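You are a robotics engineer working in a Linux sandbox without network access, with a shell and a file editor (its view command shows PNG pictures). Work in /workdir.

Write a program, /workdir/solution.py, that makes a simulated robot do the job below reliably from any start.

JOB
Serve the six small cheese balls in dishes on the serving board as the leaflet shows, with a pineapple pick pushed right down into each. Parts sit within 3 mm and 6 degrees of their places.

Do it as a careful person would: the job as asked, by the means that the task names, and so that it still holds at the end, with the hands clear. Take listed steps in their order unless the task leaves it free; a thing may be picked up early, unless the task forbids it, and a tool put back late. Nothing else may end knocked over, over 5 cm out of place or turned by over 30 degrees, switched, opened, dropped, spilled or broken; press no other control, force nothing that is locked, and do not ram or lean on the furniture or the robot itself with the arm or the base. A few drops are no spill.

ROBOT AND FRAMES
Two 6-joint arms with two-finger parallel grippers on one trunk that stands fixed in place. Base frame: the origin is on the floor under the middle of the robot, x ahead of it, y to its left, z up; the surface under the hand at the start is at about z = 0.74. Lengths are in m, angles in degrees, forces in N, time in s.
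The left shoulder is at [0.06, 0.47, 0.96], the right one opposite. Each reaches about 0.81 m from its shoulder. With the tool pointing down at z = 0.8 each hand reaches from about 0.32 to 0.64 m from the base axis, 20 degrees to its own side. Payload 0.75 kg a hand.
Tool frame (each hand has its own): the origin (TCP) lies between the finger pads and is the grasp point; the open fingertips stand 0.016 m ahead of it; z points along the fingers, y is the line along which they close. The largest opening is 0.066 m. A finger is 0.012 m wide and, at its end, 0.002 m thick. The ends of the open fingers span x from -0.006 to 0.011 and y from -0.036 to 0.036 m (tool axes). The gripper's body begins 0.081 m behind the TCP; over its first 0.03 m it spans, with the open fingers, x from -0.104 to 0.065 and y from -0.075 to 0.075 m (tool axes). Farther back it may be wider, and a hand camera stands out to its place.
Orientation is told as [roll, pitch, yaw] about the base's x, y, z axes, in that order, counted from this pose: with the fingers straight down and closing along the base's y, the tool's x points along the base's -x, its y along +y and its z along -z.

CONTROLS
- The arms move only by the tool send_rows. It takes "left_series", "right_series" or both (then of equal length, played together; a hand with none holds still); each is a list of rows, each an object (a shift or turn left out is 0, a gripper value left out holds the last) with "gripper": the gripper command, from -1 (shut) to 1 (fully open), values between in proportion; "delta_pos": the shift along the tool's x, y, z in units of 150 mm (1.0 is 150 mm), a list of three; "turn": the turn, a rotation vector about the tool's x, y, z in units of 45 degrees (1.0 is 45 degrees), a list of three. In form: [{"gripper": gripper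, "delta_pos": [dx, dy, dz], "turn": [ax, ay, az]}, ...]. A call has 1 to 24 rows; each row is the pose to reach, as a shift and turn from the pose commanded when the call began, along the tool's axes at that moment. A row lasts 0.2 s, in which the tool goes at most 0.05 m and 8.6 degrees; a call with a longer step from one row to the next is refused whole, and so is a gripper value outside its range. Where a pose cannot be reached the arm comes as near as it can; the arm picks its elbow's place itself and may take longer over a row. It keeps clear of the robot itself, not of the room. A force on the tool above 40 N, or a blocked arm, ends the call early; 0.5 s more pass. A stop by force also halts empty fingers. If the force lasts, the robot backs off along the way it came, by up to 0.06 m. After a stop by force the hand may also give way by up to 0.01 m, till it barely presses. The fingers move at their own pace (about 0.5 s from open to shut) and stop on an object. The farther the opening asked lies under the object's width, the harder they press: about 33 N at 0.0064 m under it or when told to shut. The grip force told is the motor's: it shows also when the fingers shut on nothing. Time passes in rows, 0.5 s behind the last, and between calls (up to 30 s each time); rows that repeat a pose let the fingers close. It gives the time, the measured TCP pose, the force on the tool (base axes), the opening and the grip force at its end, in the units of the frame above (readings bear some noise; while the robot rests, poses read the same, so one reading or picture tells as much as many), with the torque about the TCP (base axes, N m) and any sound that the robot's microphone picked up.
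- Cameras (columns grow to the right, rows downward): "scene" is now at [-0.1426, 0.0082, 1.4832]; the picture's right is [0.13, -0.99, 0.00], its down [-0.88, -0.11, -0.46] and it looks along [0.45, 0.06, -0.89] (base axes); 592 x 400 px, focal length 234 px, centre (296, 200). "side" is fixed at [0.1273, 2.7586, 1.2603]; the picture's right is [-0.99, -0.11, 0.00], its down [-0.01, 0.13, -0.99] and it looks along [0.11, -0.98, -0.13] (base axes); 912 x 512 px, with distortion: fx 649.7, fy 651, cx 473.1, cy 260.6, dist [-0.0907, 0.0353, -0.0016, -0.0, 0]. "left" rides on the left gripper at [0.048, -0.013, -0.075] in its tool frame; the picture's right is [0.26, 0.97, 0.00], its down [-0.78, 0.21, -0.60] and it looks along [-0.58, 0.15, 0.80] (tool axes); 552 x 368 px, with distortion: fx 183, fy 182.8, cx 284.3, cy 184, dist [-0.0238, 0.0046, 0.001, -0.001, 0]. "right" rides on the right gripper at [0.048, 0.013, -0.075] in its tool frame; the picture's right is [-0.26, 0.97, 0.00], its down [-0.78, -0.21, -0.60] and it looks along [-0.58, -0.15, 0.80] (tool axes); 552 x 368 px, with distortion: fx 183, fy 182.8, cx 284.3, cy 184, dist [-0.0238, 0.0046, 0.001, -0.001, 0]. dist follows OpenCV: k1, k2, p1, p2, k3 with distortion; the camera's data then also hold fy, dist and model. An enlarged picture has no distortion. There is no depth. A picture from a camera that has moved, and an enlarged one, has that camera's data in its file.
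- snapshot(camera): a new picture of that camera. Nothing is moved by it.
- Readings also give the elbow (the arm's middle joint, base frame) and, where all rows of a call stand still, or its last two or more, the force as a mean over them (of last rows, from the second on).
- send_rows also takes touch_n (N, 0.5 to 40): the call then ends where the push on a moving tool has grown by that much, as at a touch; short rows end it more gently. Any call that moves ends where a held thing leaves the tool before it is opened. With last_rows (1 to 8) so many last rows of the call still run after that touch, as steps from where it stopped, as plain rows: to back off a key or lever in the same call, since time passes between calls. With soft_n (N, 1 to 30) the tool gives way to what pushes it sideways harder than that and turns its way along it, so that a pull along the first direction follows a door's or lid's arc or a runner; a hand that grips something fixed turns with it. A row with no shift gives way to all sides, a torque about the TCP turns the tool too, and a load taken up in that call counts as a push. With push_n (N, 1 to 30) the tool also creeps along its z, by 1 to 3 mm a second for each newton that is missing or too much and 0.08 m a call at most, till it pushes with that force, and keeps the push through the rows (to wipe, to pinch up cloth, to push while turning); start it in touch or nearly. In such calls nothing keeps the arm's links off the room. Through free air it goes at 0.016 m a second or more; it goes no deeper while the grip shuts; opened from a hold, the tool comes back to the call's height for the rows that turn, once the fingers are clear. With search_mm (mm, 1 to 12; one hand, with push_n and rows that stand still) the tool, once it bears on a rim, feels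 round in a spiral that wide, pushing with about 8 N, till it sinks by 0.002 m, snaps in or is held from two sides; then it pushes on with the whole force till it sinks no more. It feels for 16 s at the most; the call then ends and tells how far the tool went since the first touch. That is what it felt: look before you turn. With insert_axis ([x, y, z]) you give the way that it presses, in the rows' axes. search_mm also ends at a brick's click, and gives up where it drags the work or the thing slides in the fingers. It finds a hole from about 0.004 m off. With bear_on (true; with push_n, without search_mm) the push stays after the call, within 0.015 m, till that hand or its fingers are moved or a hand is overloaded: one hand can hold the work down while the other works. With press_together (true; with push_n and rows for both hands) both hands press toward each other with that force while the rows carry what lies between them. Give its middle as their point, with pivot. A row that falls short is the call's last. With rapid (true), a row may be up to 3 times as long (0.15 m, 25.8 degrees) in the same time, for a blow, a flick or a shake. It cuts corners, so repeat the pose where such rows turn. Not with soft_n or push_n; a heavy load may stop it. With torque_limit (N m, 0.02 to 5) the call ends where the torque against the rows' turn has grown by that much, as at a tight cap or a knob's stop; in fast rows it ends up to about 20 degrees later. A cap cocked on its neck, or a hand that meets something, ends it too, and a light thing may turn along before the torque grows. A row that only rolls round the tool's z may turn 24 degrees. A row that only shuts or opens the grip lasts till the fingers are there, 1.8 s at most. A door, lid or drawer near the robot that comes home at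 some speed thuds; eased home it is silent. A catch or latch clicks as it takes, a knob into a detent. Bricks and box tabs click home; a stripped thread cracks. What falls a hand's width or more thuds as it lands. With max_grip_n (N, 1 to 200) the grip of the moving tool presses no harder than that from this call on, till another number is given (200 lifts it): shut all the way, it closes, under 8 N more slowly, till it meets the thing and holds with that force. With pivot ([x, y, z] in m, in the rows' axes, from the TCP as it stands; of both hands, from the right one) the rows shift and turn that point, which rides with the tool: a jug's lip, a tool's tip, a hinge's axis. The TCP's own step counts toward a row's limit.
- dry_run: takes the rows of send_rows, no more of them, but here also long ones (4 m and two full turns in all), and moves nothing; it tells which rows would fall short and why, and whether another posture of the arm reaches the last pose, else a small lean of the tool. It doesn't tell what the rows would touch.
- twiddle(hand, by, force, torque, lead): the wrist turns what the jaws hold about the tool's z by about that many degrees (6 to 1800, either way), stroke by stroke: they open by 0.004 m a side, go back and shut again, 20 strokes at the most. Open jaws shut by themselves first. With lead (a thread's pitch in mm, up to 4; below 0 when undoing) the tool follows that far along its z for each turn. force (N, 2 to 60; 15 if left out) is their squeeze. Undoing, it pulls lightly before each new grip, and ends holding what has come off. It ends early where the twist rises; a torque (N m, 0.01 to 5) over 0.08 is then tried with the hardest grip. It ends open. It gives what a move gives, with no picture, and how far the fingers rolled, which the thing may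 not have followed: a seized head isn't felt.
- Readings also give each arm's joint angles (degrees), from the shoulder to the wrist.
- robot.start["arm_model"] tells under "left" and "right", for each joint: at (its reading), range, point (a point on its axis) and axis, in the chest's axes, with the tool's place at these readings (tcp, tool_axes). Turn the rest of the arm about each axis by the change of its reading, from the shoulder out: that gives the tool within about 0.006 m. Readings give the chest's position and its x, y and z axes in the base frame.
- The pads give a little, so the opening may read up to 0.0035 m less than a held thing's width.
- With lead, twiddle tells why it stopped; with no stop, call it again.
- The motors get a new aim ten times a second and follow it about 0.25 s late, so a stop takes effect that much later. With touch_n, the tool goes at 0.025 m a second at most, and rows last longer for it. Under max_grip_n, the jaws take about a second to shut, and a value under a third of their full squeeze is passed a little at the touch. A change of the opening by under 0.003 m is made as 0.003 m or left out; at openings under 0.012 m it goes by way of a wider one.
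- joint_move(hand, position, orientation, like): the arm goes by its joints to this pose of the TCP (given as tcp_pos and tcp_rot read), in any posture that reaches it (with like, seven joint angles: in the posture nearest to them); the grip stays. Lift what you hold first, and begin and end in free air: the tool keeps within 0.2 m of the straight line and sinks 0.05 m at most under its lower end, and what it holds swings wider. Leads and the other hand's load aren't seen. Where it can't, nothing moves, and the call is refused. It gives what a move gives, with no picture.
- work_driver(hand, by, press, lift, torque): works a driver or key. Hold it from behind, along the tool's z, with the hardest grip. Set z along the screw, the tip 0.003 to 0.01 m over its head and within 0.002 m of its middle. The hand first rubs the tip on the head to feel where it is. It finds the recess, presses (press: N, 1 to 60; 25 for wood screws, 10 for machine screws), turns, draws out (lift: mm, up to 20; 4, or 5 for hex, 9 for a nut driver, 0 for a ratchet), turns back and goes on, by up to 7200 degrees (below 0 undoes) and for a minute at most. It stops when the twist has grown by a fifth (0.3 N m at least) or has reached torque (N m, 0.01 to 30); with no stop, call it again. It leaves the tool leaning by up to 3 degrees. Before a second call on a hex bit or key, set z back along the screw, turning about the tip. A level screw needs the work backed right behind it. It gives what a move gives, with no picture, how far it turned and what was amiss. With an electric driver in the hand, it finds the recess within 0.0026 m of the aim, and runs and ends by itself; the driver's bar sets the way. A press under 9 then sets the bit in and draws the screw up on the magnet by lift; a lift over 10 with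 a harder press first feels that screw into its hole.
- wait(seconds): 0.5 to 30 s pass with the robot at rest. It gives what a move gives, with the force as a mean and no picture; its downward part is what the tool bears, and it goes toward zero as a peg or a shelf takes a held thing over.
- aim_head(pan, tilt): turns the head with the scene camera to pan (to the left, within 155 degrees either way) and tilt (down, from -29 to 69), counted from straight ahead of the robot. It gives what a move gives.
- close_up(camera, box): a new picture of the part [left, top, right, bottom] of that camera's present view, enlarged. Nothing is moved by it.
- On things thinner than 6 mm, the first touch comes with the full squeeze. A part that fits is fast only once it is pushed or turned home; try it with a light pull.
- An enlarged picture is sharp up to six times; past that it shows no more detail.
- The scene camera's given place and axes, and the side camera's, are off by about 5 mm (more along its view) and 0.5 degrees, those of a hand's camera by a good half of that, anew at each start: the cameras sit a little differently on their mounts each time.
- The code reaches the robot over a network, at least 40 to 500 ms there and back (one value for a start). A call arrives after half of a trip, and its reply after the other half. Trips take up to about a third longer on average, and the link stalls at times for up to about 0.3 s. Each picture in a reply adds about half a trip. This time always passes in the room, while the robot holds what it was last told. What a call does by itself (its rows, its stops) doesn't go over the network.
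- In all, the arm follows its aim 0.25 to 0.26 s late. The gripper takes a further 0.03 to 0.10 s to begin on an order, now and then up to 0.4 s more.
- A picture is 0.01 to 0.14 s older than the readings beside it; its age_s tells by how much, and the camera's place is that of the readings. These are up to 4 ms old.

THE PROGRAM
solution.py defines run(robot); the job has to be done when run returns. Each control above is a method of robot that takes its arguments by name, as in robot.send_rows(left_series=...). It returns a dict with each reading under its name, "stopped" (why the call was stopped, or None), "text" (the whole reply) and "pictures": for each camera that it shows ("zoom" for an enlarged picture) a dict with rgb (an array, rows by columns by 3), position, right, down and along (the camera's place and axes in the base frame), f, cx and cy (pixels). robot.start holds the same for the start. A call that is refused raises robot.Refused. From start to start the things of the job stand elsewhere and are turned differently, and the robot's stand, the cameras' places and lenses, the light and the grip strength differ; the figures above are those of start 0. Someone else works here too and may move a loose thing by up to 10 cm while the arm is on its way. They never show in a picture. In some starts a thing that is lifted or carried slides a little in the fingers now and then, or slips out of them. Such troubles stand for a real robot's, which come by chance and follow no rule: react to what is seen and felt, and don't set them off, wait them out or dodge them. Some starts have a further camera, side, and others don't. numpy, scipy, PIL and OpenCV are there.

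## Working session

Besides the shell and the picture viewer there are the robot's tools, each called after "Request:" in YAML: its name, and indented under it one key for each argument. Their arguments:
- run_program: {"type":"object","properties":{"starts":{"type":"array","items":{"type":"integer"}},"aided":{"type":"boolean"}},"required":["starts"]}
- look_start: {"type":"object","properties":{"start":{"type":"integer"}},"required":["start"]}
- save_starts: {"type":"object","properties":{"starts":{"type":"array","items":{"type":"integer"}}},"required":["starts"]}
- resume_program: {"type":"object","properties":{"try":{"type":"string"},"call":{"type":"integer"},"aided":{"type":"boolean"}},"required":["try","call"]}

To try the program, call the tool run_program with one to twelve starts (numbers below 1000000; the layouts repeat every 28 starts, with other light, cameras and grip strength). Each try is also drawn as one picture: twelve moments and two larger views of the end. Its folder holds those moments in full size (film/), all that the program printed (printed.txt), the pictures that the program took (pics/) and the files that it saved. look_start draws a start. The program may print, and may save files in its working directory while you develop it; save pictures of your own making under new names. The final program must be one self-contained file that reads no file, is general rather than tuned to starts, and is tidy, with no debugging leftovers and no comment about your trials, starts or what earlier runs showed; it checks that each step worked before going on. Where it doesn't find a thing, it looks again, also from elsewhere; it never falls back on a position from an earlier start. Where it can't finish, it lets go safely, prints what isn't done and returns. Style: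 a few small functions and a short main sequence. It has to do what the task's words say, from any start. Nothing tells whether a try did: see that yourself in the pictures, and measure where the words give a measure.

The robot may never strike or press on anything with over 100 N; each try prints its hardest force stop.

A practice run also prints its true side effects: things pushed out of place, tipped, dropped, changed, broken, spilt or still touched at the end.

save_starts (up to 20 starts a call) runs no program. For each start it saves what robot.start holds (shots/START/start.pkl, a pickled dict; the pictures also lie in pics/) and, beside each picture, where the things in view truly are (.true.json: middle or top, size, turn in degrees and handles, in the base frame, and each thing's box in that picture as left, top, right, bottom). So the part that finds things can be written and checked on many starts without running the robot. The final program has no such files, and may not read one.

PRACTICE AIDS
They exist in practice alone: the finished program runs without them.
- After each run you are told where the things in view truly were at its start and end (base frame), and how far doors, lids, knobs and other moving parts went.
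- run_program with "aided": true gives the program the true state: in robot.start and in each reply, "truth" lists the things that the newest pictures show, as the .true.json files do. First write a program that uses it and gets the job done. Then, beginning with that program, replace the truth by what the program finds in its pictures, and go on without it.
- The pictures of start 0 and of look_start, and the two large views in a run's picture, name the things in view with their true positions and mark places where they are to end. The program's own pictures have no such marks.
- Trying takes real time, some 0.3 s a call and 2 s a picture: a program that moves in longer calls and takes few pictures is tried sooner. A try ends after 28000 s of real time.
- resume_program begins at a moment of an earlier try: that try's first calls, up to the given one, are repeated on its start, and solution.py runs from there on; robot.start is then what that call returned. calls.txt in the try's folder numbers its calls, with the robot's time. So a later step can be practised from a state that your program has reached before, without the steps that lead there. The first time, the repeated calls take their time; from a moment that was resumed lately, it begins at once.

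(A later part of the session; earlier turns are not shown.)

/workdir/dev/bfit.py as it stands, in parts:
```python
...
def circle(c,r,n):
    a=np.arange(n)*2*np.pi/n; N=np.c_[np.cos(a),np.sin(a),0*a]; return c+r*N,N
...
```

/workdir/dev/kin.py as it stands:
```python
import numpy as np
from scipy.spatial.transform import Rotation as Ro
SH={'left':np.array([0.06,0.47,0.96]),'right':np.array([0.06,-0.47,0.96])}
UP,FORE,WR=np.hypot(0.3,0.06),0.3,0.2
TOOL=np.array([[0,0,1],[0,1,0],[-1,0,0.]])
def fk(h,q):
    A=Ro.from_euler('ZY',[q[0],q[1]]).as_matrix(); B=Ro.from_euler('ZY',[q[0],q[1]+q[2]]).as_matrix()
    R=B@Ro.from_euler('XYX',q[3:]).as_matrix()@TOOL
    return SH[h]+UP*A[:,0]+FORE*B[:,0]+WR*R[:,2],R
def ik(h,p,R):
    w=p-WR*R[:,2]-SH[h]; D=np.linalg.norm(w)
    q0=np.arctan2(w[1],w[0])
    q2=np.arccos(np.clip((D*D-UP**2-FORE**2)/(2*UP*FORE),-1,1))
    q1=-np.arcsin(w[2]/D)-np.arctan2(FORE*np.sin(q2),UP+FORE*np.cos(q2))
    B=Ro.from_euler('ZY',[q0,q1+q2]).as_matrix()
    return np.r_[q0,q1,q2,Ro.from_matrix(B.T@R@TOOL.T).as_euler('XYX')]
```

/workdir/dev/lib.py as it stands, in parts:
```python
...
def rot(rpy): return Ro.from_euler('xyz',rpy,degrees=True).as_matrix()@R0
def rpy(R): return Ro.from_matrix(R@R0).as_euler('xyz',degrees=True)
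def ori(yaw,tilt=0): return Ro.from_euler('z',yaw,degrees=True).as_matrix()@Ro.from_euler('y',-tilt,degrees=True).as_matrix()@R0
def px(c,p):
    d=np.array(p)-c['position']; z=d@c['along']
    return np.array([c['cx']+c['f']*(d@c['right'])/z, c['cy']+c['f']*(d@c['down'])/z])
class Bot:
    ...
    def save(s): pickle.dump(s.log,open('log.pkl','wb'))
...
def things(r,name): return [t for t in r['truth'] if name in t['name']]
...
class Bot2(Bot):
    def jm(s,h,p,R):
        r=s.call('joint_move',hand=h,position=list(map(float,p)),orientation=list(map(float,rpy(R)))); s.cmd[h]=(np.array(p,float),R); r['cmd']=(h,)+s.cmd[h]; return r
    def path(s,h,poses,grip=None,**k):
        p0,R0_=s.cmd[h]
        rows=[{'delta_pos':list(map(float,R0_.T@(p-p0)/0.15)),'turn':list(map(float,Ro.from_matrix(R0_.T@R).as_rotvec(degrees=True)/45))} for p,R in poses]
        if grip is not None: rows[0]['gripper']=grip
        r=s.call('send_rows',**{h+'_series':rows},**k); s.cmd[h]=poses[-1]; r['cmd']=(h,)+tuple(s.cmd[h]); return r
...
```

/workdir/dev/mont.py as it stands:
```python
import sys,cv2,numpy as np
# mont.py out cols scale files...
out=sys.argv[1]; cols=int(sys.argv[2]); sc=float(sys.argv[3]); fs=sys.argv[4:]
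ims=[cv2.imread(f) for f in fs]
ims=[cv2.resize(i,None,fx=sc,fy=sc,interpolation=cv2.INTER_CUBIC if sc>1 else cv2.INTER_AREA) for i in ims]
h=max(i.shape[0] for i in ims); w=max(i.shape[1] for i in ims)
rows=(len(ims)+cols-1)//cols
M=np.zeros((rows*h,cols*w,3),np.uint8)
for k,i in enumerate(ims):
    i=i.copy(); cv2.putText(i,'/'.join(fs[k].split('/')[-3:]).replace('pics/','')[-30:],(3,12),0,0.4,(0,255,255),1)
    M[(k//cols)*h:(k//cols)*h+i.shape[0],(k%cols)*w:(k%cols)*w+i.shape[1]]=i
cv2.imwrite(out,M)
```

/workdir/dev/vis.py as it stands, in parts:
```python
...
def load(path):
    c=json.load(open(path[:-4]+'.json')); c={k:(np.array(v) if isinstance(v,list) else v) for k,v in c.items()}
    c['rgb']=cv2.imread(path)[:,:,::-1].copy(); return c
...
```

```bash
cd /workdir; cat > /tmp/b.py <<'E'
import sys; sys.path.insert(0,'dev')
from lib import *
from scipy.optimize import least_squares
np.set_printoptions(precision=2,suppress=True,linewidth=160,sign=' ')
D=pickle.load(open(f'/tmp/{sys.argv[1]}.pkl','rb'))
for h in ('left','right'):
    S=[d for d in D if d[0]==h and d[6]>40 and d[1]=='cal']
    def res(z,mode):
        o=[]
        for _,_,q,p,R,x,ws,qc in S:
            dq=z[:6].copy()
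            if mode>0:
                r=np.hypot(*(p-SH[h])[:2]); dq[1]+=z[12]*(r-.5); dq[2]+=z[13]*(r-.5); dq[4]+=z[14]*R[:2,2]@[np.cos(q[0]),np.sin(q[0])]
            p2,R2=fk(h,q+dq); p1,R1=fk(h,q)
            R2=R2@Ro.from_rotvec(z[9:12]).as_matrix(); p2=p2+R2@z[6:9]
            o.append(np.r_[(p2-p1-x[:3])*1000,np.degrees(Ro.from_matrix(R2@R1.T).as_rotvec()-x[3:])*3])
        return np.r_[np.ravel(o),z[:6]/.05,z[6:9]/.003,z[9:12]/.006,z[12:15]/.1]
    for mode in (0,1):
        s=least_squares(res,np.zeros(15),args=(mode,),loss='cauchy')
        r=res(s.x,mode)[:-15].reshape(-1,6); r[:,3:]/=3
        print(h,'dq',np.degrees(s.x[:6]),'t',s.x[6:9]*1000,'r',np.degrees(s.x[9:12]),np.degrees(s.x[12:]),'med res',np.median(abs(r),0))
    print(r.T.round(1))
E
python3 /tmp/b.py 009_start2;  python3 /tmp/a.py 009_start0 >/dev/null 2>&1; python3 /tmp/b.py 009_start0
```

```text
left dq [-1.35 -0.27  0.28  3.15 -1.21 -2.21] t [ 1.94 -2.96 -5.25] r [-0.22  0.07 -0.02] [ 0.  0.  0.] med res [ 0.33  0.62  0.29  0.31  0.1   0.12]
left dq [-1.35 -0.38  0.39  3.14 -1.08 -2.21] t [ 1.95 -2.89 -5.34] r [-0.22  0.04 -0.02] [ 1.91 -2.65 -0.14] med res [ 0.26  0.52  0.32  0.29  0.1   0.12]
[[ 1.  -1.3  0.  -0.4 -0.   0.2  0.  -0.2  0.3  0.9  0.  -2.5 -0.3  0.1 -0.1  0.5]
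 [ 0.4 -0.9 -0.6  0.6  1.1 -0.   1.4  0.1 -1.1 -1.1  0.3  0.3 -0.3  0.1 -0.5  1.8]
 [-0.1  1.1 -0.   1.3 -0.1 -0.3 -0.  -0.4 -0.4 -0.5  0.5  1.3 -0.1 -0.1 -3.1  0.1]
 [ 0.   0.4  0.2 -0.1 -0.5 -0.4 -0.4  0.1  0.3  0.5  0.1 -0.6 -0.   0.  -0.2 -0.4]
 [ 0.3 -0.4  0.1  0.3 -0.  -0.1  0.   0.1  0.1  0.2 -0.2 -0.9 -0.   0.1 -1.3 -0. ]
 [-0.   0.4 -0.1 -0.2 -0.1 -0.  -0.   0.   0.3  0.8 -0.1 -0.3  0.2  0.  -0.1 -0.2]]
right dq [-0.34  0.61 -0.85 -1.39  2.   -1.14] t [-1.47  0.01 -3.95] r [-0.36  0.35 -0.01] [ 0.  0.  0.] med res [ 0.91  0.74  0.34  0.15  0.19  0.11]
right dq [-0.33  0.63 -0.41 -1.32  1.96 -1.19] t [-1.66 -0.45 -5.75] r [-0.29  0.26 -0.01] [ 2.48 -5.91  0.43] med res [ 0.83  0.48  0.33  0.15  0.21  0.13]
[[-1.4 -0.9 -0.5 -0.3  4.4  1.5 -0.4  0.1 -1.   2.4  0.3 -0.1  0.1 -1.5  2.6  0.7]
 [ 0.4 -1.2  0.3  0.2 -4.5 -6.8 -0.   1.2 -0.4 -5.4  0.1  1.6 -0.2 -0.5 -7.2 -0.3]
 [-0.7  0.3 -0.3  0.3  1.6 -7.9  0.2  0.4 -0.3 -6.1  0.3 -0.2 -0.6  0.3 -0.1 -0.7]
 [ 0.1  0.1  0.1 -0.2  1.2  3.5 -0.3 -0.1  0.1  1.5 -0.  -0.2  0.   0.1  1.8  0.1]
 [-0.1 -0.5 -0.1 -0.2  3.1  0.  -0.3 -0.1 -0.  -1.8 -0.   0.1  0.5 -0.3  0.2  0.4]
 [ 0.1 -0.4 -0.3  0.1  2.8  0.   0.   0.1 -0.1  3.3  0.1 -0.1 -0.1 -0.2  1.3  0.1]]
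left dq [-1.06  0.6  -0.97  3.24  0.52 -1.07] t [ 0.09 -2.4   1.35] r [ 0.16  0.07 -0.01] [ 0.  0.  0.] med res [ 0.6   0.4   0.42  0.08  0.17  0.17]
left dq [-1.03  0.43 -0.94  3.22  0.62 -1.04] t [ 0.41 -2.58  2.3 ] r [ 0.14  0.07 -0.01] [ 2.54 -3.1   0.42] med res [ 0.43  0.24  0.34  0.04  0.19  0.16]
[[-0.1  0.3 -0.1  0.7  0.7 -0.7 -0.4 -0.8  0.3 -0.8 -0.2  0.1  0.7]
 [-0.2  0.1  0.1  1.1  1.3 -0.2 -0.2 -0.2  0.2  0.2 -0.7  0.6 -0.4]
 [ 0.  -0.2  0.1 -0.7 -0.5  1.1 -0.3  0.6  0.2  0.9  0.1 -0.2 -0.4]
 [ 0.  -0.1  0.  -0.1 -0.   0.2  0.  -0.1 -0.  -0.   0.  -0.1  0.1]
 [ 0.1  0.1  0.1  0.2  0.4 -0.3 -0.2 -0.5 -0.  -0.6 -0.2  0.1  0.6]
 [ 0.   0.2  0.   0.2  0.3 -0.1 -0.4  0.1 -0.1  0.1 -0.4 -0.2 -0.2]]
right dq [ 1.18 -0.21  0.64 -1.89 -1.97 -1.45] t [-0.39  0.87  3.23] r [-0.35 -0.1  -0.02] [ 0.  0.  0.] med res [ 0.41  0.23  0.66  0.17  0.15  0.13]
right dq [ 1.25 -0.2   0.73 -2.11 -2.03 -1.28] t [-0.79  0.93  2.35] r [-0.53 -0.15 -0.02] [-0.07  1.44 -1.05] med res [ 0.18  0.27  0.62  0.17  0.11  0.09]
[[-0.1 -1.5 -3.4 -2.9  0.1  0.   0.1  0.7  0.7  0.3  0.1 -0.2  0. ]
 [-0.5  0.7  0.9  0.3 -0.   1.3  0.  -0.2  0.3 -0.1 -0.3 -0.2 -0.1]
 [-2.1 -0.1 -2.1 -0.6  0.9 -0.2  0.6  0.9 -0.6  0.2  0.8 -0.5  0.3]
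 [ 0.3 -0.2 -0.5  0.4 -0.2 -0.2 -0.1  0.   0.2  0.1 -0.1 -0.1  0.1]
 [ 0.1 -0.6 -3.3 -3.3 -0.1  0.2  0.  -0.1  0.2  0.1  0.2 -0.1  0.1]
 [-0.2  0.   0.   0.3  0.1  0.1 -0.1 -0.   0.1 -0.   0.1 -0.3 -0.2]]
```

View /tmp/m.png

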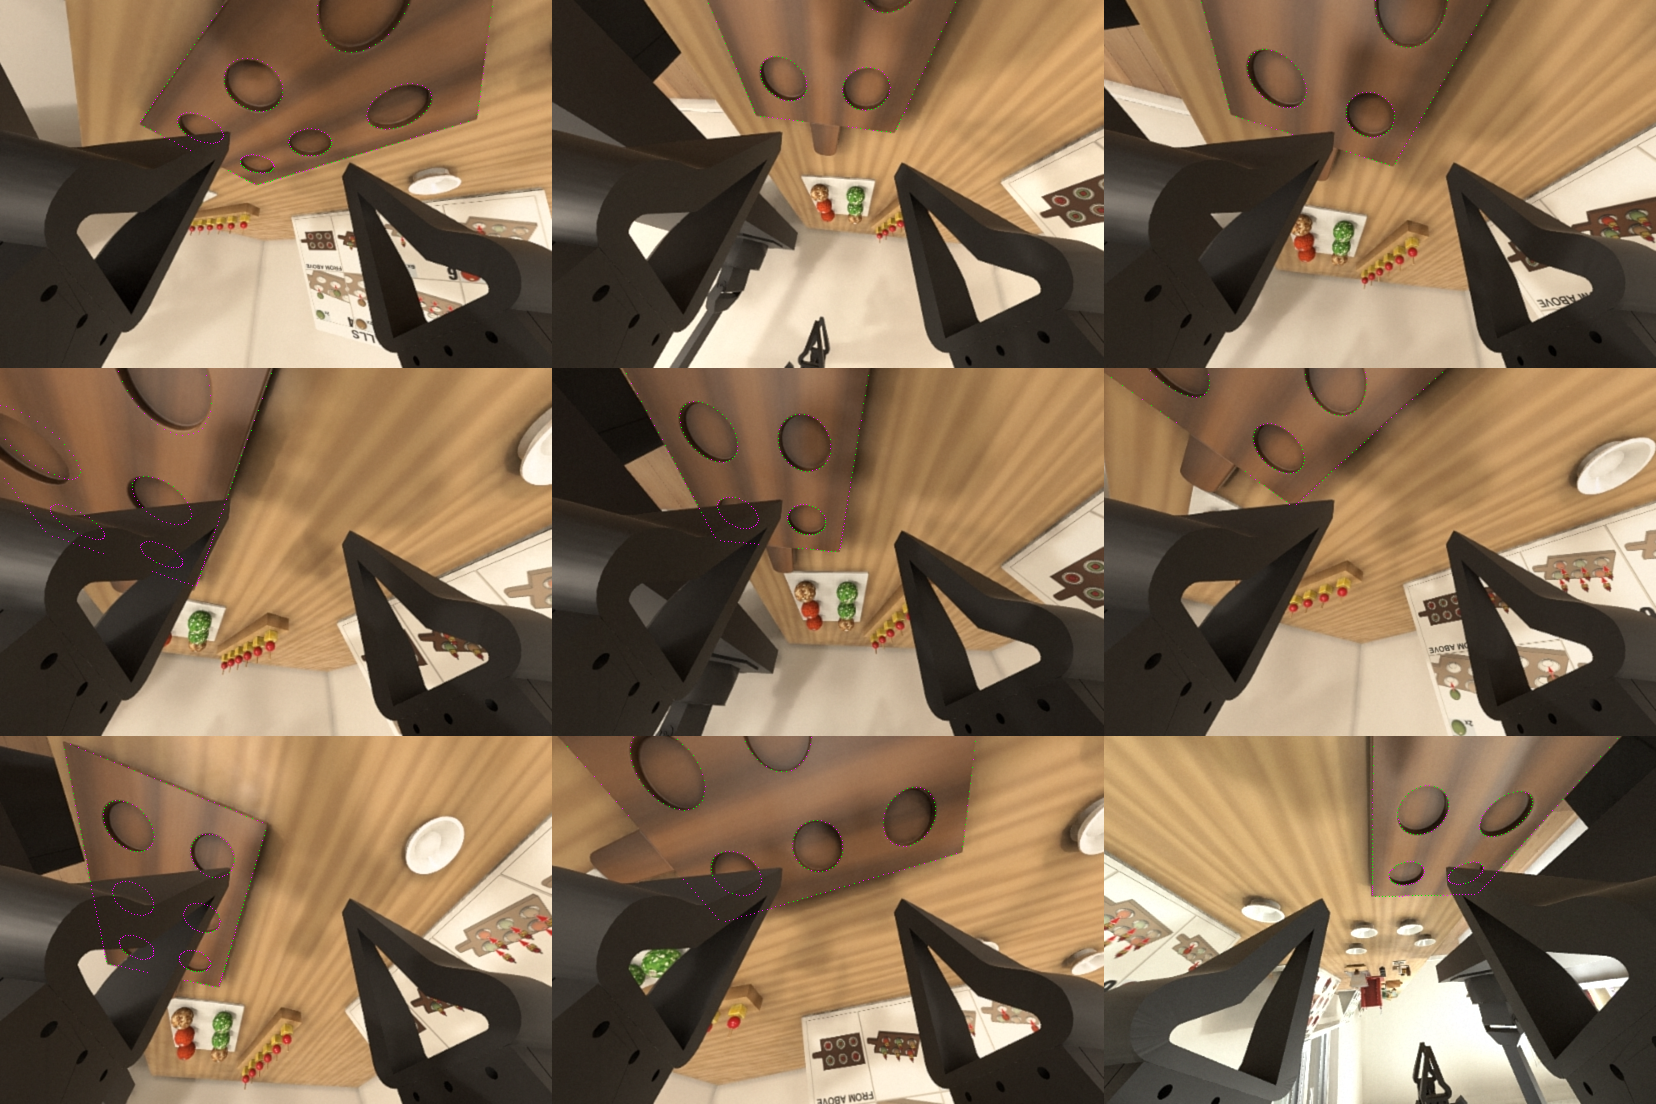

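```bash
cd /workdir; cat > dev/plot.py <<'E'
import numpy as np,cv2
def plot(series,out,w=600,h=260,cols=3):
    ims=[]
    for title,curves in series:
        im=np.full((h,w,3),255,np.uint8); A=np.vstack([np.c_[x,y] for x,y in curves]); lo=A.min(0); hi=A.max(0)+1e-9
        f=lambda x,y:np.c_[40+(np.array(x)-lo[0])/(hi[0]-lo[0])*(w-50),h-15-(np.array(y)-lo[1])/(hi[1]-lo[1])*(h-35)].astype(np.int32)
        for k,(x,y) in enumerate(curves):
            col=[(200,0,0),(0,0,200),(0,150,0),(150,0,150),(0,150,150),(0,0,0)][k%6]
            P=f(x,y); cv2.polylines(im,[P],False,col,1)
            for p in P: cv2.circle(im,tuple(map(int,p)),2,col,-1)
        cv2.putText(im,f'{title} x[{lo[0]:.2f},{hi[0]:.2f}] y[{lo[1]:.2f},{hi[1]:.2f}]',(5,13),0,.45,(0,0,0),1); ims.append(im)
    while len(ims)%cols: ims.append(ims[0]*0)
    cv2.imwrite(out,np.vstack([np.hstack(ims[i:i+cols]) for i in range(0,len(ims),cols)]))
E
cat > /tmp/c.py <<'E'
import sys; sys.path.insert(0,'dev')
from lib import *
from plot import plot
C=[[] for _ in range(6)]
for run in ('009_start0','009_start2'):
  L=pickle.load(open(f'runs/{run}/log.pkl','rb'))
  for hh in ('left','right'):
    E=[]
    for i,(n,tag,k,r) in enumerate(L):
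        if 'ramp' not in r or r['cmd'][0]!=hh: continue
        h,p,R=r['cmd']; qc=ik(h,p,R); q=ik(h,np.array(r[h+'_tcp_pos']),rot(r[h+'_tcp_rot'])); E.append(np.degrees(q-qc))
    E=np.array(E)
    for j in range(6): C[j].append((np.arange(len(E)),E[:,j]))
plot([(f'j{j}',C[j]) for j in range(6)],'/tmp/m.png',w=520,h=300)
E
python3 /tmp/c.py
```

```text
(no output)
```

View /tmp/m.png

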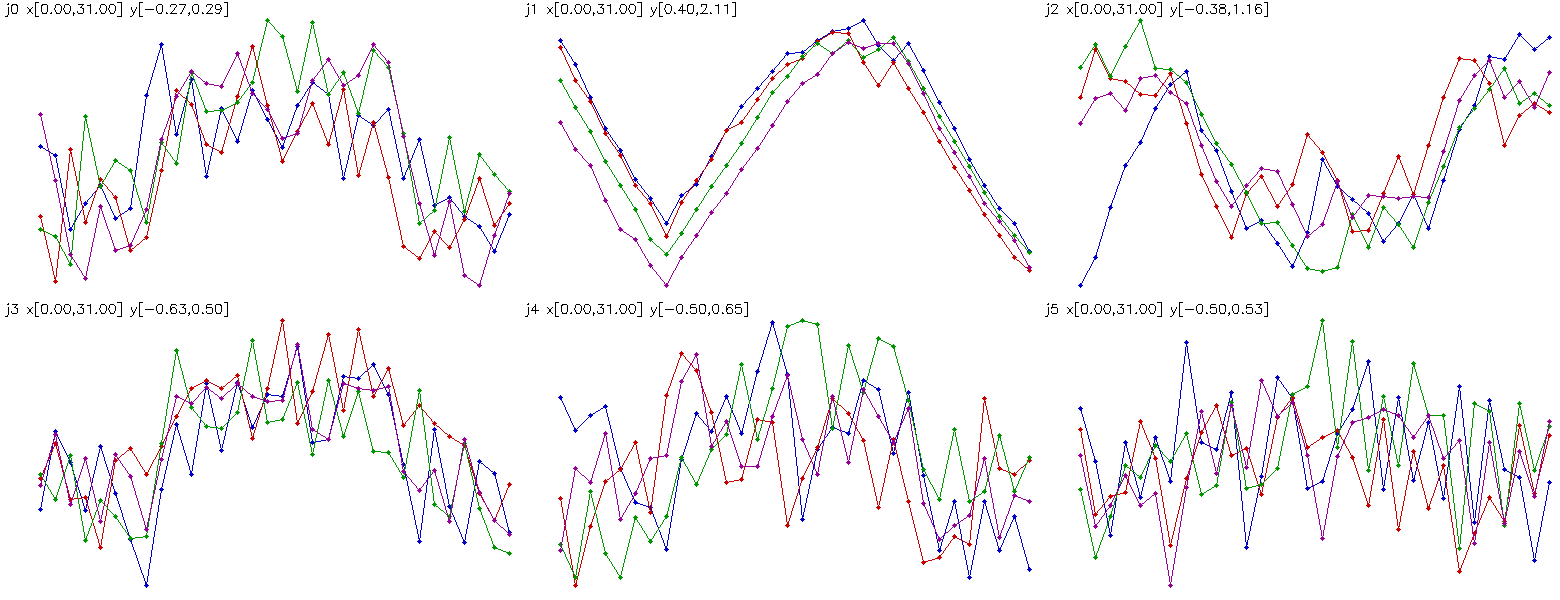

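```bash
cd /workdir; cat > /tmp/c.py <<'E'
import sys; sys.path.insert(0,'dev')
from lib import *
np.set_printoptions(precision=2,suppress=True,linewidth=200,sign=' ')
L=pickle.load(open(f'runs/009_start2/log.pkl','rb'))
n0=0
for i,(n,tag,k,r) in enumerate(L):
    if 'ramp' not in r or r['cmd'][0]!='right': continue
    h,p,R=r['cmd']; qc=ik(h,p,R); q=ik(h,np.array(r[h+'_tcp_pos']),rot(r[h+'_tcp_rot']))
    n0+=1
    if 10<n0<25: print(r['ramp'],np.degrees(q),r[h+'_joint angles'],(np.array(r[h+'_tcp_pos'])-p)*1000,np.array(r[h+'_tcp_rot'])-rpy(R))
L=pickle.load(open(f'runs/008_start0/log.pkl','rb'))
for n,tag,k,r in L[19:30]:
    h='left'
    if n=='send_rows': print(np.degrees(ik(h,np.array(r[h+'_tcp_pos']),rot(r[h+'_tcp_rot']))),r[h+'_joint angles'])
E
python3 /tmp/c.py
```

```text
5 [ 53.05 -48.49  72.3   -2.79  59.29  25.88] [53.1, 30.3, 0.0, 83.5, -2.8, 59.4, 25.8] [-2.84 -0.45 -8.11] [-0.29  1.01 -0.04]
4 [ 52.87 -48.52  72.62  -3.02  59.09  25.34] [52.8, 30.3, 0.0, 83.8, -3.0, 59.1, 25.2] [-3.57 -1.45 -9.85] [-0.4   1.35  0.16]
3 [ 52.71 -48.51  72.92  -3.37  58.6   25.38] [52.7, 30.3, 0.0, 84.1, -3.3, 58.7, 25.3] [ -3.49  -1.64 -11.61] [-0.41  1.39 -0.15]
2 [ 52.63 -48.52  73.1   -3.61  58.3   24.94] [52.6, 30.3, 0.0, 84.3, -3.6, 58.3, 24.9] [ -4.2   -1.23 -12.76] [-0.41  1.53  0.04]
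1 [ 52.4  -48.53  73.11  -3.96  58.21  24.7 ] [52.4, 30.3, 0.0, 84.3, -4.0, 58.2, 24.7] [ -3.41  -1.72 -13.13] [-0.51  1.67 -0.08]
0 [ 52.21 -48.53  73.13  -4.28  58.09  24.19] [52.2, 30.2, 0.0, 84.4, -4.2, 58.1, 24.2] [ -3.   -1.8 -13.6] [-0.6  1.8  0.1]
-1 [ 52.   -48.56  73.39  -4.58  57.52  23.57] [52.0, 30.2, 0.0, 84.6, -4.6, 57.5, 23.5] [ -2.38  -1.78 -14.88] [-0.59  1.73  0.38]
-2 [ 51.87 -48.65  73.84  -4.64  57.07  23.59] [51.9, 30.2, 0.0, 85.0, -4.6, 57.2, 23.5] [ -3.66  -2.06 -16.66] [-0.37  1.96 -0.05]
-3 [ 51.83 -48.66  73.83  -5.3   57.1   23.42] [51.8, 30.2, 0.0, 85.0, -5.3, 57.2, 23.4] [ -3.62  -2.23 -16.85] [-0.76  2.08  0.12]
-4 [ 51.72 -48.74  74.16  -5.64  56.52  23.14] [51.7, 30.1, 0.0, 85.3, -5.7, 56.6, 23.1] [ -3.77  -1.9  -18.04] [-0.73  2.    0.19]
-5 [ 51.52 -48.93  74.36  -5.7   56.53  22.87] [51.5, 29.9, 0.0, 85.6, -5.7, 56.5, 22.8] [ -4.52  -2.57 -17.84] [-0.61  2.32 -0.05]
-6 [ 51.39 -49.05  74.54  -6.03  56.12  22.54] [51.4, 29.7, 0.0, 85.8, -6.0, 56.1, 22.4] [ -4.35  -2.14 -18.05] [-0.57  2.24  0.02]
-7 [ 51.3  -49.2   74.76  -6.34  55.71  22.16] [51.3, 29.6, 0.0, 86.0, -6.2, 55.7, 22.0] [ -4.58  -1.5  -18.06] [-0.54  2.15  0.17]
-8 [ 51.12 -49.48  74.95  -6.62  55.55  21.94] [51.1, 29.3, 0.0, 86.2, -6.6, 55.5, 21.9] [ -4.49  -1.87 -16.98] [-0.5   2.16  0.03]
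[-53.48 -50.62  91.7   -0.11  48.8   -8.3 ] [53.4, 28.2, 0.0, 102.9, 0.2, 48.9, 8.2]
[-53.18 -50.55  91.18  -0.09  49.16  -8.02] [53.2, 28.2, 0.0, 102.5, 0.2, 49.1, 7.9]
[-52.99 -50.61  90.93  -0.17  49.15  -7.78] [53.0, 28.2, 0.0, 102.1, 0.2, 49.2, 7.7]
[-52.98 -50.59  90.85  -0.17  49.21  -7.77] [53.0, 28.2, 0.0, 102.1, 0.2, 49.2, 7.7]
[-52.98 -50.6   90.85  -0.17  49.23  -7.77] [53.0, 28.2, 0.0, 102.1, 0.2, 49.2, 7.7]
[-53.16 -50.65  91.08  -0.19  49.14  -7.94] [53.2, 28.2, 0.0, 102.3, 0.2, 49.1, 7.9]
[-53.5  -50.64  91.46  -0.09  48.96  -8.34] [53.5, 28.2, 0.0, 102.7, 0.2, 49.0, 8.2]
[-53.48 -50.66  91.72  -0.13  48.93  -8.29] [53.5, 28.1, 0.0, 103.0, 0.2, 48.9, 8.2]
[-53.42 -50.79  92.16  -0.11  48.52  -8.25] [53.4, 28.1, 0.0, 103.3, 0.2, 48.6, 8.1]
[-53.29 -51.04  92.49  -0.11  48.44  -8.12] [53.3, 27.8, 0.0, 103.7, 0.1, 48.5, 8.0]
[-53.17 -51.25  93.04  -0.11  48.1   -7.99] [53.1, 27.6, 0.0, 104.2, 0.1, 48.2, 7.9]
```

```bash
cd /workdir; cat > solution.py <<'E'
import sys; sys.path.insert(0,'/workdir/dev')
from lib import *
def run(robot):
    sys.stdout=open('out.txt','w',buffering=1)
    b=Bot2(robot); t0=time.time(); h='right'
    p=np.array([0.42,-0.15,0.88]); R=ori(30,10); b.jm(h,p,R); q=ik(h,p,R); tn=np.array([-np.sin(q[0]),np.cos(q[0]),0])
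    K=list(range(1,13))+list(range(11,-1,-1))
    for name,f,n in [('shift1',lambda k:(p+k*0.0006*tn,R),1),('shift3',lambda k:(p+k*0.0006*tn,R),3),
                     ('base1',lambda k:fk(h,q+np.radians([k*0.07,0,0,0,0,0])),1),('base3',lambda k:fk(h,q+np.radians([k*0.07,0,0,0,0,0])),3),
                     ('roll1',lambda k:fk(h,q+np.radians([0,0,0,0,0,k*0.1])),1),('pitch1',lambda k:fk(h,q+np.radians([0,0,0,0,k*0.15,0])),1),
                     ('still',lambda k:(p,R),2)]:
        for k in K: b.path(h,[f(k)]*n)['ramp']=name
    b.save(); print(time.time()-t0)
E
cat > /tmp/c.py <<'E'
import sys,glob; sys.path.insert(0,'dev')
from lib import *
from plot import plot
L=pickle.load(open(sorted(glob.glob('runs/*/log.pkl'))[-1],'rb'))
S={}
for i,(n,tag,k,r) in enumerate(L):
    if 'ramp' not in r: continue
    h,p,R=r['cmd']; qc=ik(h,p,R); q=ik(h,np.array(r[h+'_tcp_pos']),rot(r[h+'_tcp_rot'])); S.setdefault(r['ramp'],[]).append(np.degrees(q-qc))
plot([(n,[(np.arange(len(E)),np.array(E)[:,j]-np.mean(np.array(E)[:,j])+0.5*i) for i,j in enumerate((0,3,4,5))]) for n,E in S.items()],'/tmp/m.png',w=400,h=330,cols=4)
E
```

```text
(no output)
```

Request:
run_program:
  starts: [2]
  aided: true

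```text
start 2: the program ran to its end; ended at 177 s after 169 calls; force stops 0; side effects: none; picture: runs/010_start2/film.png
truly, at the start (base frame, m): serving board middle [0.45, 0.07, 0.749], turned 0.0 degrees; tasting dish middle [0.286, 0.372, 0.749], turned -61.0 degrees; pecan cheese ball middle [0.327, -0.2, 0.762], turned -91.0 degrees; tasting dish middle [0.288, 0.215, 0.749], turned 163.0 degrees; chive cheese ball middle [0.399, -0.202, 0.762], turned -91.0 degrees; tasting dish middle [0.406, 0.443, 0.749], turned 170.0 degrees; paprika cheese ball middle [0.326, -0.268, 0.762], turned -91.0 degrees; tasting dish middle [0.404, 0.294, 0.749], turned -5.0 degrees; paprika cheese ball middle [0.324, -0.336, 0.762], turned -91.0 degrees; tasting dish middle [0.507, 0.427, 0.749], turned -107.0 degrees; pecan cheese ball middle [0.396, -0.338, 0.762], turned -91.0 degrees; tasting dish middle [0.591, 0.21, 0.749], turned -29.0 degrees; chive cheese ball middle [0.398, -0.27, 0.762], turned -91.0 degrees; pineapple pick middle [0.558, -0.113, 0.775], turned -101.0 degrees; pineapple pick middle [0.549, -0.158, 0.775], turned -101.0 degrees; pineapple pick middle [0.54, -0.202, 0.775], turned -101.0 degrees
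truly, at the end (base frame, m): serving board middle [0.45, 0.07, 0.749], turned 0.0 degrees; tasting dish middle [0.286, 0.372, 0.749], turned -61.0 degrees; pecan cheese ball middle [0.327, -0.2, 0.762], turned -91.0 degrees; tasting dish middle [0.288, 0.215, 0.749], turned 163.0 degrees; chive cheese ball middle [0.399, -0.202, 0.762], turned -91.0 degrees; tasting dish middle [0.406, 0.443, 0.749], turned 170.0 degrees; paprika cheese ball middle [0.326, -0.268, 0.762], turned -91.0 degrees; tasting dish middle [0.404, 0.294, 0.749], turned -5.0 degrees; paprika cheese ball middle [0.324, -0.336, 0.762], turned -91.0 degrees; tasting dish middle [0.507, 0.427, 0.749], turned -107.0 degrees; pecan cheese ball middle [0.396, -0.338, 0.762], turned -91.0 degrees; tasting dish middle [0.591, 0.21, 0.749], turned -29.0 degrees; chive cheese ball middle [0.398, -0.27, 0.762], turned -91.0 degrees; pineapple pick middle [0.558, -0.113, 0.775], turned -101.0 degrees; pineapple pick middle [0.549, -0.158, 0.775], turned -101.0 degrees; pineapple pick middle [0.54, -0.202, 0.775], turned -101.0 degrees
```

```bash
cd /workdir; python3 /tmp/c.py
```

```text
(no output)
```

View /tmp/m.png

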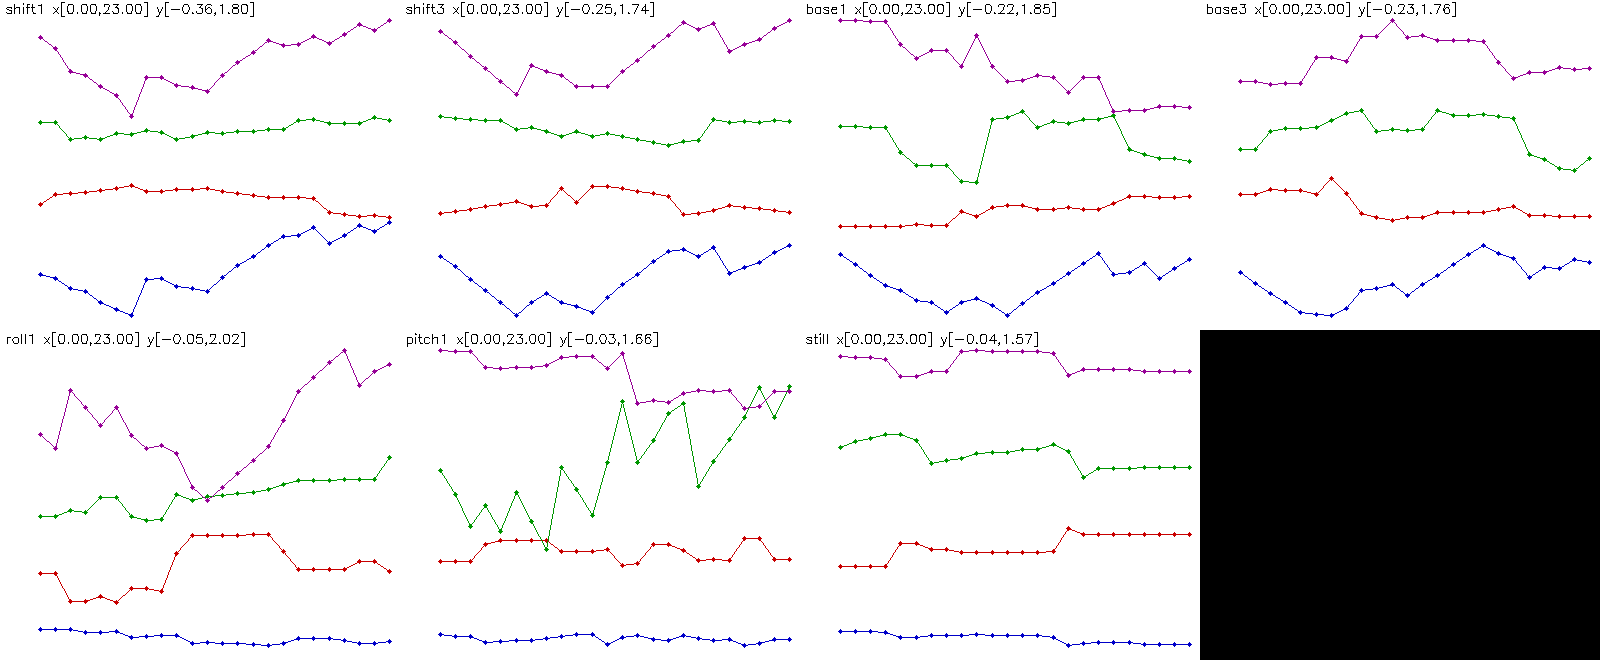

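```bash
cd /workdir; cat > /tmp/c.py <<'E'
import sys,glob; sys.path.insert(0,'dev')
from lib import *
from plot import plot
np.set_printoptions(precision=2,suppress=True,linewidth=200,sign=' ')
D=[]
for run in ('009_start0','009_start2'):
  L=pickle.load(open(f'runs/{run}/log.pkl','rb')); prev={}
  for i,(n,tag,k,r) in enumerate(L):
    if 'cmd' not in r: continue
    h,p,R=r['cmd']; qc=ik(h,p,R); q=ik(h,np.array(r[h+'_tcp_pos']),rot(r[h+'_tcp_rot']))
    if h in prev and 'ramp' not in r and n=='send_rows' and len(k[h+'_series'])>2:
        # direction from the last distinct rows
        rows=k[h+'_series']; p0,R0_=prev[h][1:]
        Q=[prev[h][0]]+[ik(h,p0+R0_@np.array(w['delta_pos'])*.15,R0_@Ro.from_rotvec(np.array(w['turn'])*45,degrees=True).as_matrix()) for w in rows]
        d=np.degrees(Q[-1]-Q[max(0,len(Q)-5)]); 
        D.append((run+h,q,np.degrees(q-qc),d,np.hypot(*(p-SH[h])[:2]),np.hypot(*(p-.2*R[:,2]-SH[h])[:2])))
    prev[h]=(qc,p,R)
S=[]
for j in (0,1,2):
    C=[]
    for sg in (1,-1):
        X=np.array([(d[4],d[2][j]) for d in D if d[3][j]*sg>1.2]); X=X[np.argsort(X[:,0])]; C.append((X[:,0],X[:,1]))
        print(j,sg,np.polyfit(X[:,0]-.5,X[:,1],1),X[:,1].std(),len(X))
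    S.append((f'j{j}',C))
plot(S,'/tmp/m.png',w=500,h=300)
E
python3 /tmp/c.py
```

```text
0 1 [ 0.47 -0.03] 0.13105855857684381 39
0 -1 [ 0.12 -0.02] 0.12405780440414176 52
1 1 [-0.22  0.55] 0.3723704554462102 48
1 -1 [ 2.16  1.67] 0.3901139037799596 51
2 1 [ 0.32  0.04] 0.41969767077809883 56
2 -1 [ 2.67  0.71] 0.42056655010080785 54
```

View /tmp/m.png

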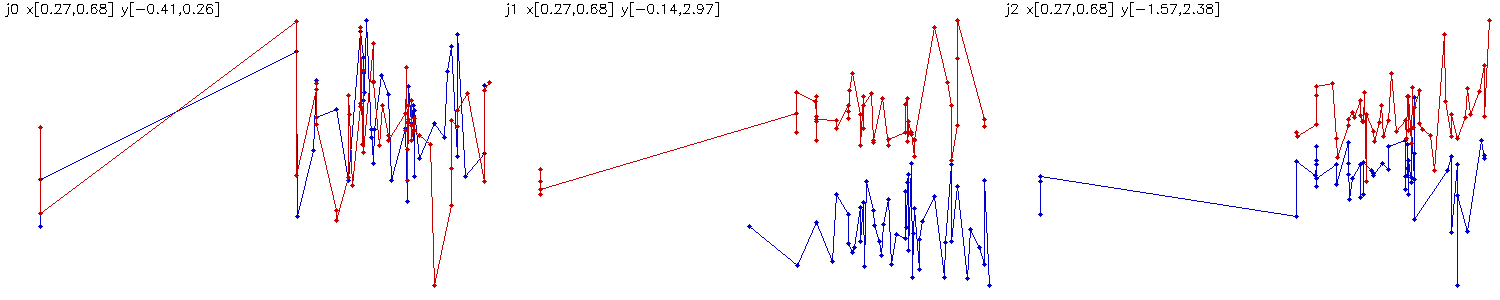

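```bash
cd /workdir; cat > dev/arm.py <<'E'
import numpy as np, cv2
from scipy.spatial.transform import Rotation
UP = np.array([0, 0, 1.0])
SHOULDER = {"left": np.array([0.06, 0.47, 0.96]), "right": np.array([0.06, -0.47, 0.96])}
UPPER, FORE, HAND = np.hypot(0.3, 0.06), 0.3, 0.2
DOWN = np.diag([-1.0, 1, -1])
WRIST_TO_TOOL = np.array([[0, 0, 1.0], [0, 1, 0], [-1, 0, 0]])
SAG, BAND = np.radians([0, 1.25, 0.45]), np.radians([0.12, 0.65, 0.5])
def turn(v): return Rotation.from_rotvec(v).as_matrix()
def turn_of(m): return Rotation.from_matrix(m).as_rotvec()
def euler(order, angles): return Rotation.from_euler(order, angles).as_matrix()
def attitude(yaw, lean): return euler("ZY", [yaw, -lean]) @ DOWN
def forward(side, q):
    upper, fore = euler("ZY", q[:2]), euler("ZY", [q[0], q[1] + q[2]])
    axes = fore @ euler("XYX", q[3:]) @ WRIST_TO_TOOL
    return SHOULDER[side] + UPPER * upper[:, 0] + FORE * fore[:, 0] + HAND * axes[:, 2], axes
def inverse(side, place, axes):
    wrist = place - HAND * axes[:, 2] - SHOULDER[side]
    span, swing = np.linalg.norm(wrist), np.arctan2(wrist[1], wrist[0])
    elbow = np.arccos(np.clip((span**2 - UPPER**2 - FORE**2) / (2 * UPPER * FORE), -1, 1))
    lift = -np.arcsin(wrist[2] / span) - np.arctan2(FORE * np.sin(elbow), UPPER + FORE * np.cos(elbow))
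    rest = euler("ZY", [swing, lift + elbow]).T @ axes @ WRIST_TO_TOOL.T
    return np.r_[swing, lift, elbow, Rotation.from_matrix(rest).as_euler("XYX")]

class Arm:
    def __init__(self, robot, side):
        self.robot, self.side = robot, side
        self.offsets = np.zeros(6)
        self.edges = np.array([SAG + BAND, SAG - BAND])
        self.wrist_lag = np.zeros(3)
        self.note(robot.start)
        self.aim = forward(side, self.q)
    def note(self, reply):
        self.reply = reply
        axes = euler("xyz", np.radians(reply[self.side + "_tcp_rot"])) @ DOWN
        self.q = inverse(self.side, np.array(reply[self.side + "_tcp_pos"]), axes)
        self.place, self.axes = forward(self.side, self.q + self.offsets)
        self.width = reply[self.side + "_grip_width"]
    def jump(self, place, axes):
        self.note(self.robot.joint_move(hand=self.side, position=[float(v) for v in place], orientation=Rotation.from_matrix(axes @ DOWN).as_euler("xyz", degrees=True).tolist()))
        self.aim = (np.array(place, float), axes)
    def send(self, poses, grip=None, **options):
        place, axes = self.aim
        rows = [{"delta_pos": (axes.T @ (p - place) / 0.15).tolist(), "turn": (np.degrees(turn_of(axes.T @ a)) / 45).tolist()} for p, a in poses]
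        if grip is not None: rows[0]["gripper"] = float(grip)
        self.note(self.robot.send_rows(**{self.side + "_series": rows}, **options))
        self.aim = poses[-1]
    def step(self, place, axes, pace=0.025, learn=True, **options):
        shift, spin = place - self.place, turn_of(self.axes.T @ axes)
        count = int(np.clip(np.ceil(1.5 * max(np.linalg.norm(shift) / pace, np.linalg.norm(spin) / 0.11)), 1, 22))
        t = np.arange(count + 1) / count
        path = np.array([inverse(self.side, self.place + u * shift, self.axes @ turn(u * spin)) - self.offsets for u in t * t * (3 - 2 * t)])
        rates = np.diff(path[:, :3], axis=0)
        moving = np.abs(rates).sum(0) > np.radians([0.025, 0.03, 0.04])
        lags = np.where(moving, np.where(rates > 0, self.edges[1], self.edges[0]), self.edges.mean(0))
        aims = path - np.c_[np.r_[lags[:1], lags], np.tile(self.wrist_lag, (count + 1, 1))]
        self.send([forward(self.side, q) for q in aims], **options)
        if learn:
            miss = self.q - path[-1]
            for j in np.flatnonzero(moving):
                k = int(rates[-1, j] > 0)
                self.edges[k, j] += 0.6 * miss[j]
                self.edges[1 - k, j] += 0.25 * miss[j]
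            self.wrist_lag += 0.3 * miss[3:]
    def go(self, place, axes, within=0.0007, tries=6, **options):
        for k in range(tries):
            near = np.linalg.norm(turn_of(self.axes.T @ axes)) < np.radians(0.8)
            if near and np.linalg.norm(place - self.place) < within: break
            self.step(place, self.axes if near else axes, **options)
        return k
    def grip(self, width, force=None, rows=1):
        self.send([self.aim] * rows, grip=width / 0.033 - 1, **({"max_grip_n": force} if force else {}))
E
cat >> dev/lib.py <<'E'
class Rec:
    def __init__(s,robot): s._r=robot; s.start=robot.start; s.Refused=robot.Refused; s.log=[]
    def __getattr__(s,n):
        def f(**k):
            r=getattr(s._r,n)(**k); s.log.append((n,k,{a:b for a,b in r.items() if a!='pictures'})); return r
        return f
    def save(s): pickle.dump(s.log,open('log.pkl','wb'))
E
cat > solution.py <<'E'
import sys; sys.path.insert(0,'/workdir/dev')
from lib import Rec,things,px
from arm import *
np.set_printoptions(precision=1,suppress=True,linewidth=200,sign=' ')
A=np.array
def run(robot):
    sys.stdout=open('out.txt','w',buffering=1)
    r=Rec(robot)
    L,R=Arm(r,'left'),Arm(r,'right')
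    L.offsets=np.radians([-1.35,-0.27,0.28,3.15,-1.21,-2.21]); R.offsets=np.radians([-0.34,0.61,-0.85,-1.39,2.,-1.14])
    def go(a,p,o,**k):
        n=a.go(A(p),o,**k); print(a.side[0],p,'calls',n,'miss',(a.place-p)*1000,A(a.reply[a.side+'_wrist_force']),a.width,a.reply['stopped'])
    def zoom(a,u=None,v=140,w=100):
        u=284 if u is None else u
        r.close_up(camera=a.side,box=[u-w,v-w*2/3,u+w,v+w*2/3])
    def tr(n,p):
        t=min(things(r.snapshot(camera='scene'),n),key=lambda t:np.linalg.norm(A(t['centre'][:2])-p)); print('TRUE',t['name'],t['centre'],t['yaw'],t['tilt'],t['foot_top_z'])
    def grip(a,w,f=None):
        a.grip(w,f); print('grip',w,f,'->',a.width,a.reply[a.side+'_grip_force'],a.reply['time'])
    o=attitude(-0.5,0)
    L.jump([0.404,0.294,0.86],o); R.jump([0.33,-0.25,0.92],attitude(0.5,0))
    go(L,[0.404,0.294,0.80],o); zoom(L,w=130)
    go(L,[0.404,0.294,0.766],o); zoom(L)
    grip(L,0,8); zoom(L)
    go(L,[0.404,0.294,0.83],o,within=.003); zoom(L)
    o=attitude(-0.9,0)
    go(L,[0.342,0.032,0.83],o,within=.003)
    go(L,[0.342,0.032,0.792],o); zoom(L,w=150)
    go(L,[0.342,0.032,0.776],o,tries=1,learn=False); zoom(L,w=150)
    grip(L,0.066); go(L,[0.342,0.032,0.83],o,within=.003); zoom(L,v=100)
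    go(L,[0.3,0.35,0.95],attitude(0,0),within=.01); tr('dish',[.342,.032])
    o=attitude(0.7,0)
    go(R,[0.327,-0.2,0.81],o); grip(R,0.055); zoom(R)
    go(R,[0.327,-0.2,0.772],o); zoom(R)
    grip(R,0,4); zoom(R)
    go(R,[0.327,-0.2,0.84],o,within=.003); zoom(R)
    go(R,[0.342,0.032,0.84],o,within=.003)
    go(R,[0.342,0.032,0.80],o); zoom(R)
    go(R,[0.342,0.032,0.781],o,tries=1,learn=False); zoom(R)
    grip(R,0.045); go(R,[0.342,0.032,0.85],o,within=.003); zoom(R,v=100)
    o=attitude(np.radians(-11),np.radians(25)); 
    go(R,[0.54,-0.202,0.85],o,within=.003); tr('ball',[.342,.032]); grip(R,0.036)
    go(R,[0.537,-0.2015,0.81],o); zoom(R)
    go(R,[0.536,-0.2012,0.781],o); zoom(R)
    grip(R,0,5); zoom(R,w=70)
    go(R,[0.536,-0.2012,0.85],o,within=.003,pace=.01); zoom(R,w=70)
    r.close_up(camera='scene',box=(lambda u:[u[0]-30,u[1]-20,u[0]+30,u[1]+20])(px(r.snapshot(camera='scene')['pictures']['scene'],[.54,-.202,.82])))
    r.save()
E
```

```text
(no output)
```

Request:
run_program:
  starts: [2]
  aided: true

```text
start 2: the program ran to its end; ended at 102 s after 83 calls; force stops 0; side effects: bites pick2 is still touched; picture: runs/011_start2/film.png
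truly, at the start (base frame, m): serving board middle [0.45, 0.07, 0.749], turned 0.0 degrees; tasting dish middle [0.286, 0.372, 0.749], turned -61.0 degrees; pecan cheese ball middle [0.327, -0.2, 0.762], turned -91.0 degrees; tasting dish middle [0.288, 0.215, 0.749], turned 163.0 degrees; chive cheese ball middle [0.399, -0.202, 0.762], turned -91.0 degrees; tasting dish middle [0.406, 0.443, 0.749], turned 170.0 degrees; paprika cheese ball middle [0.326, -0.268, 0.762], turned -91.0 degrees; tasting dish middle [0.404, 0.294, 0.749], turned -5.0 degrees; paprika cheese ball middle [0.324, -0.336, 0.762], turned -91.0 degrees; tasting dish middle [0.507, 0.427, 0.749], turned -107.0 degrees; pecan cheese ball middle [0.396, -0.338, 0.762], turned -91.0 degrees; tasting dish middle [0.591, 0.21, 0.749], turned -29.0 degrees; chive cheese ball middle [0.398, -0.27, 0.762], turned -91.0 degrees; pineapple pick middle [0.558, -0.113, 0.775], turned -101.0 degrees; pineapple pick middle [0.549, -0.158, 0.775], turned -101.0 degrees; pineapple pick middle [0.54, -0.202, 0.775], turned -101.0 degrees
truly, at the end (base frame, m): serving board middle [0.45, 0.07, 0.749], turned 0.0 degrees; tasting dish middle [0.286, 0.372, 0.749], turned -61.0 degrees; pecan cheese ball middle [0.34, 0.028, 0.775], turned -88.0 degrees; tasting dish middle [0.288, 0.215, 0.749], turned 163.0 degrees; chive cheese ball middle [0.399, -0.202, 0.762], turned -91.0 degrees; tasting dish middle [0.406, 0.443, 0.749], turned 170.0 degrees; paprika cheese ball middle [0.326, -0.268, 0.762], turned -91.0 degrees; tasting dish middle [0.342, 0.03, 0.76], turned -29.0 degrees; paprika cheese ball middle [0.324, -0.336, 0.762], turned -91.0 degrees; tasting dish middle [0.507, 0.427, 0.749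], turned -107.0 degrees; pecan cheese ball middle [0.396, -0.338, 0.762], turned -91.0 degrees; tasting dish middle [0.591, 0.21, 0.749], turned -29.0 degrees; chive cheese ball middle [0.398, -0.27, 0.762], turned -91.0 degrees; pineapple pick middle [0.559, -0.11, 0.775], turned -101.0 degrees; pineapple pick middle [0.55, -0.154, 0.775], turned -102.0 degrees; pineapple pick middle [0.539, -0.199, 0.841], turned -101.0 degrees
```

```bash
cd /workdir; d=$(ls -d runs/* | tail -1); cat $d/out.txt; python3 dev/mont.py /tmp/m.png 5 0.7 $(ls $d/pics/*zoom.png)
```

```text
l [0.404, 0.294, 0.8] calls 5 miss [ 0.6 -0.3 -0.3] [ 8.  -4.6 -5.6] 0.066 None
l [0.404, 0.294, 0.766] calls 2 miss [ 0.  -0.4 -0.1] [-9.   3.4  3.1] 0.066 None
grip 0 8 -> 0.054 8.1 15.9
l [0.404, 0.294, 0.83] calls 1 miss [ 1.1  1.7  0.8] [ 0.7  0.3 -7.7] 0.054 None
l [0.342, 0.032, 0.83] calls 1 miss [ 1.1  0.2 -2.7] [-9.3 13.9  0.8] 0.054 None
l [0.342, 0.032, 0.792] calls 5 miss [ 0.  -0.2  0.5] [-4.2  7.3 -2.7] 0.054 None
l [0.342, 0.032, 0.776] calls 0 miss [ 0. -0.  4.] [ 1.4 -0.5  6.1] 0.054 None
grip 0.066 None -> 0.0658 0.1 32.5
l [0.342, 0.032, 0.83] calls 1 miss [ 0.1  0.9 -1.9] [ 0.6 -0.7 -6.9] 0.0658 None
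l [0.3, 0.35, 0.95] calls 2 miss [ 0.2  0.   1.4] [-3.2  2.1  2.4] 0.0658 None
TRUE tasting dish [0.343, 0.032, 0.76] -32.0 0 [0.751, 0.769]
r [0.327, -0.2, 0.81] calls 2 miss [ 0.  -0.2  0.3] [ 2.8  1.1  4.7] 0.066 None
grip 0.055 None -> 0.055 0.0 45.7
r [0.327, -0.2, 0.772] calls 5 miss [ 0.4  0.5  0.2] [-2.1 -2.  -2.7] 0.055 None
grip 0 4 -> 0.0362 4.7 55.0
r [0.327, -0.2, 0.84] calls 1 miss [ 0.8  1.1  0.7] [-0.8  0.4 -8. ] 0.0362 None
r [0.342, 0.032, 0.84] calls 2 miss [-0.6  0.3 -2.3] [-11.9 -20.7  -0.9] 0.0362 None
r [0.342, 0.032, 0.8] calls 5 miss [ 0.2  1.8  3.1] [ 9.3 15.7 -2.4] 0.0362 None
r [0.342, 0.032, 0.781] calls 0 miss [ 0.4 -1.2  3.4] [-1.8 -1.1  9.1] 0.0365 None
grip 0.045 None -> 0.045 0.0 72.5
r [0.342, 0.032, 0.85] calls 1 miss [ 1.1  0.9  1.2] [-0.1  0.2 -6.4] 0.045 None
r [0.54, -0.202, 0.85] calls 2 miss [-0.5  0.9 -0.7] [-11.   -8.6   1.4] 0.045 None
TRUE pecan cheese ball [0.34, 0.028, 0.775] -88.0 0 [0.759, 0.791]
grip 0.036 None -> 0.035 0.1 81.9
r [0.537, -0.2015, 0.81] calls 5 miss [ 0.7 -0.4 -0.3] [ 2.8  2.   4.1] 0.035 None
r [0.536, -0.2012, 0.781] calls 5 miss [ 0.3  0.3  0.2] [ 3.1  3.1 -5.5] 0.035 None
grip 0 5 -> 0.0177 4.7 97.3
r [0.536, -0.2012, 0.85] calls 1 miss [-0.8 -0.9 -1.9] [ 1.2 -0.6 -8.3] 0.0177 None
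```

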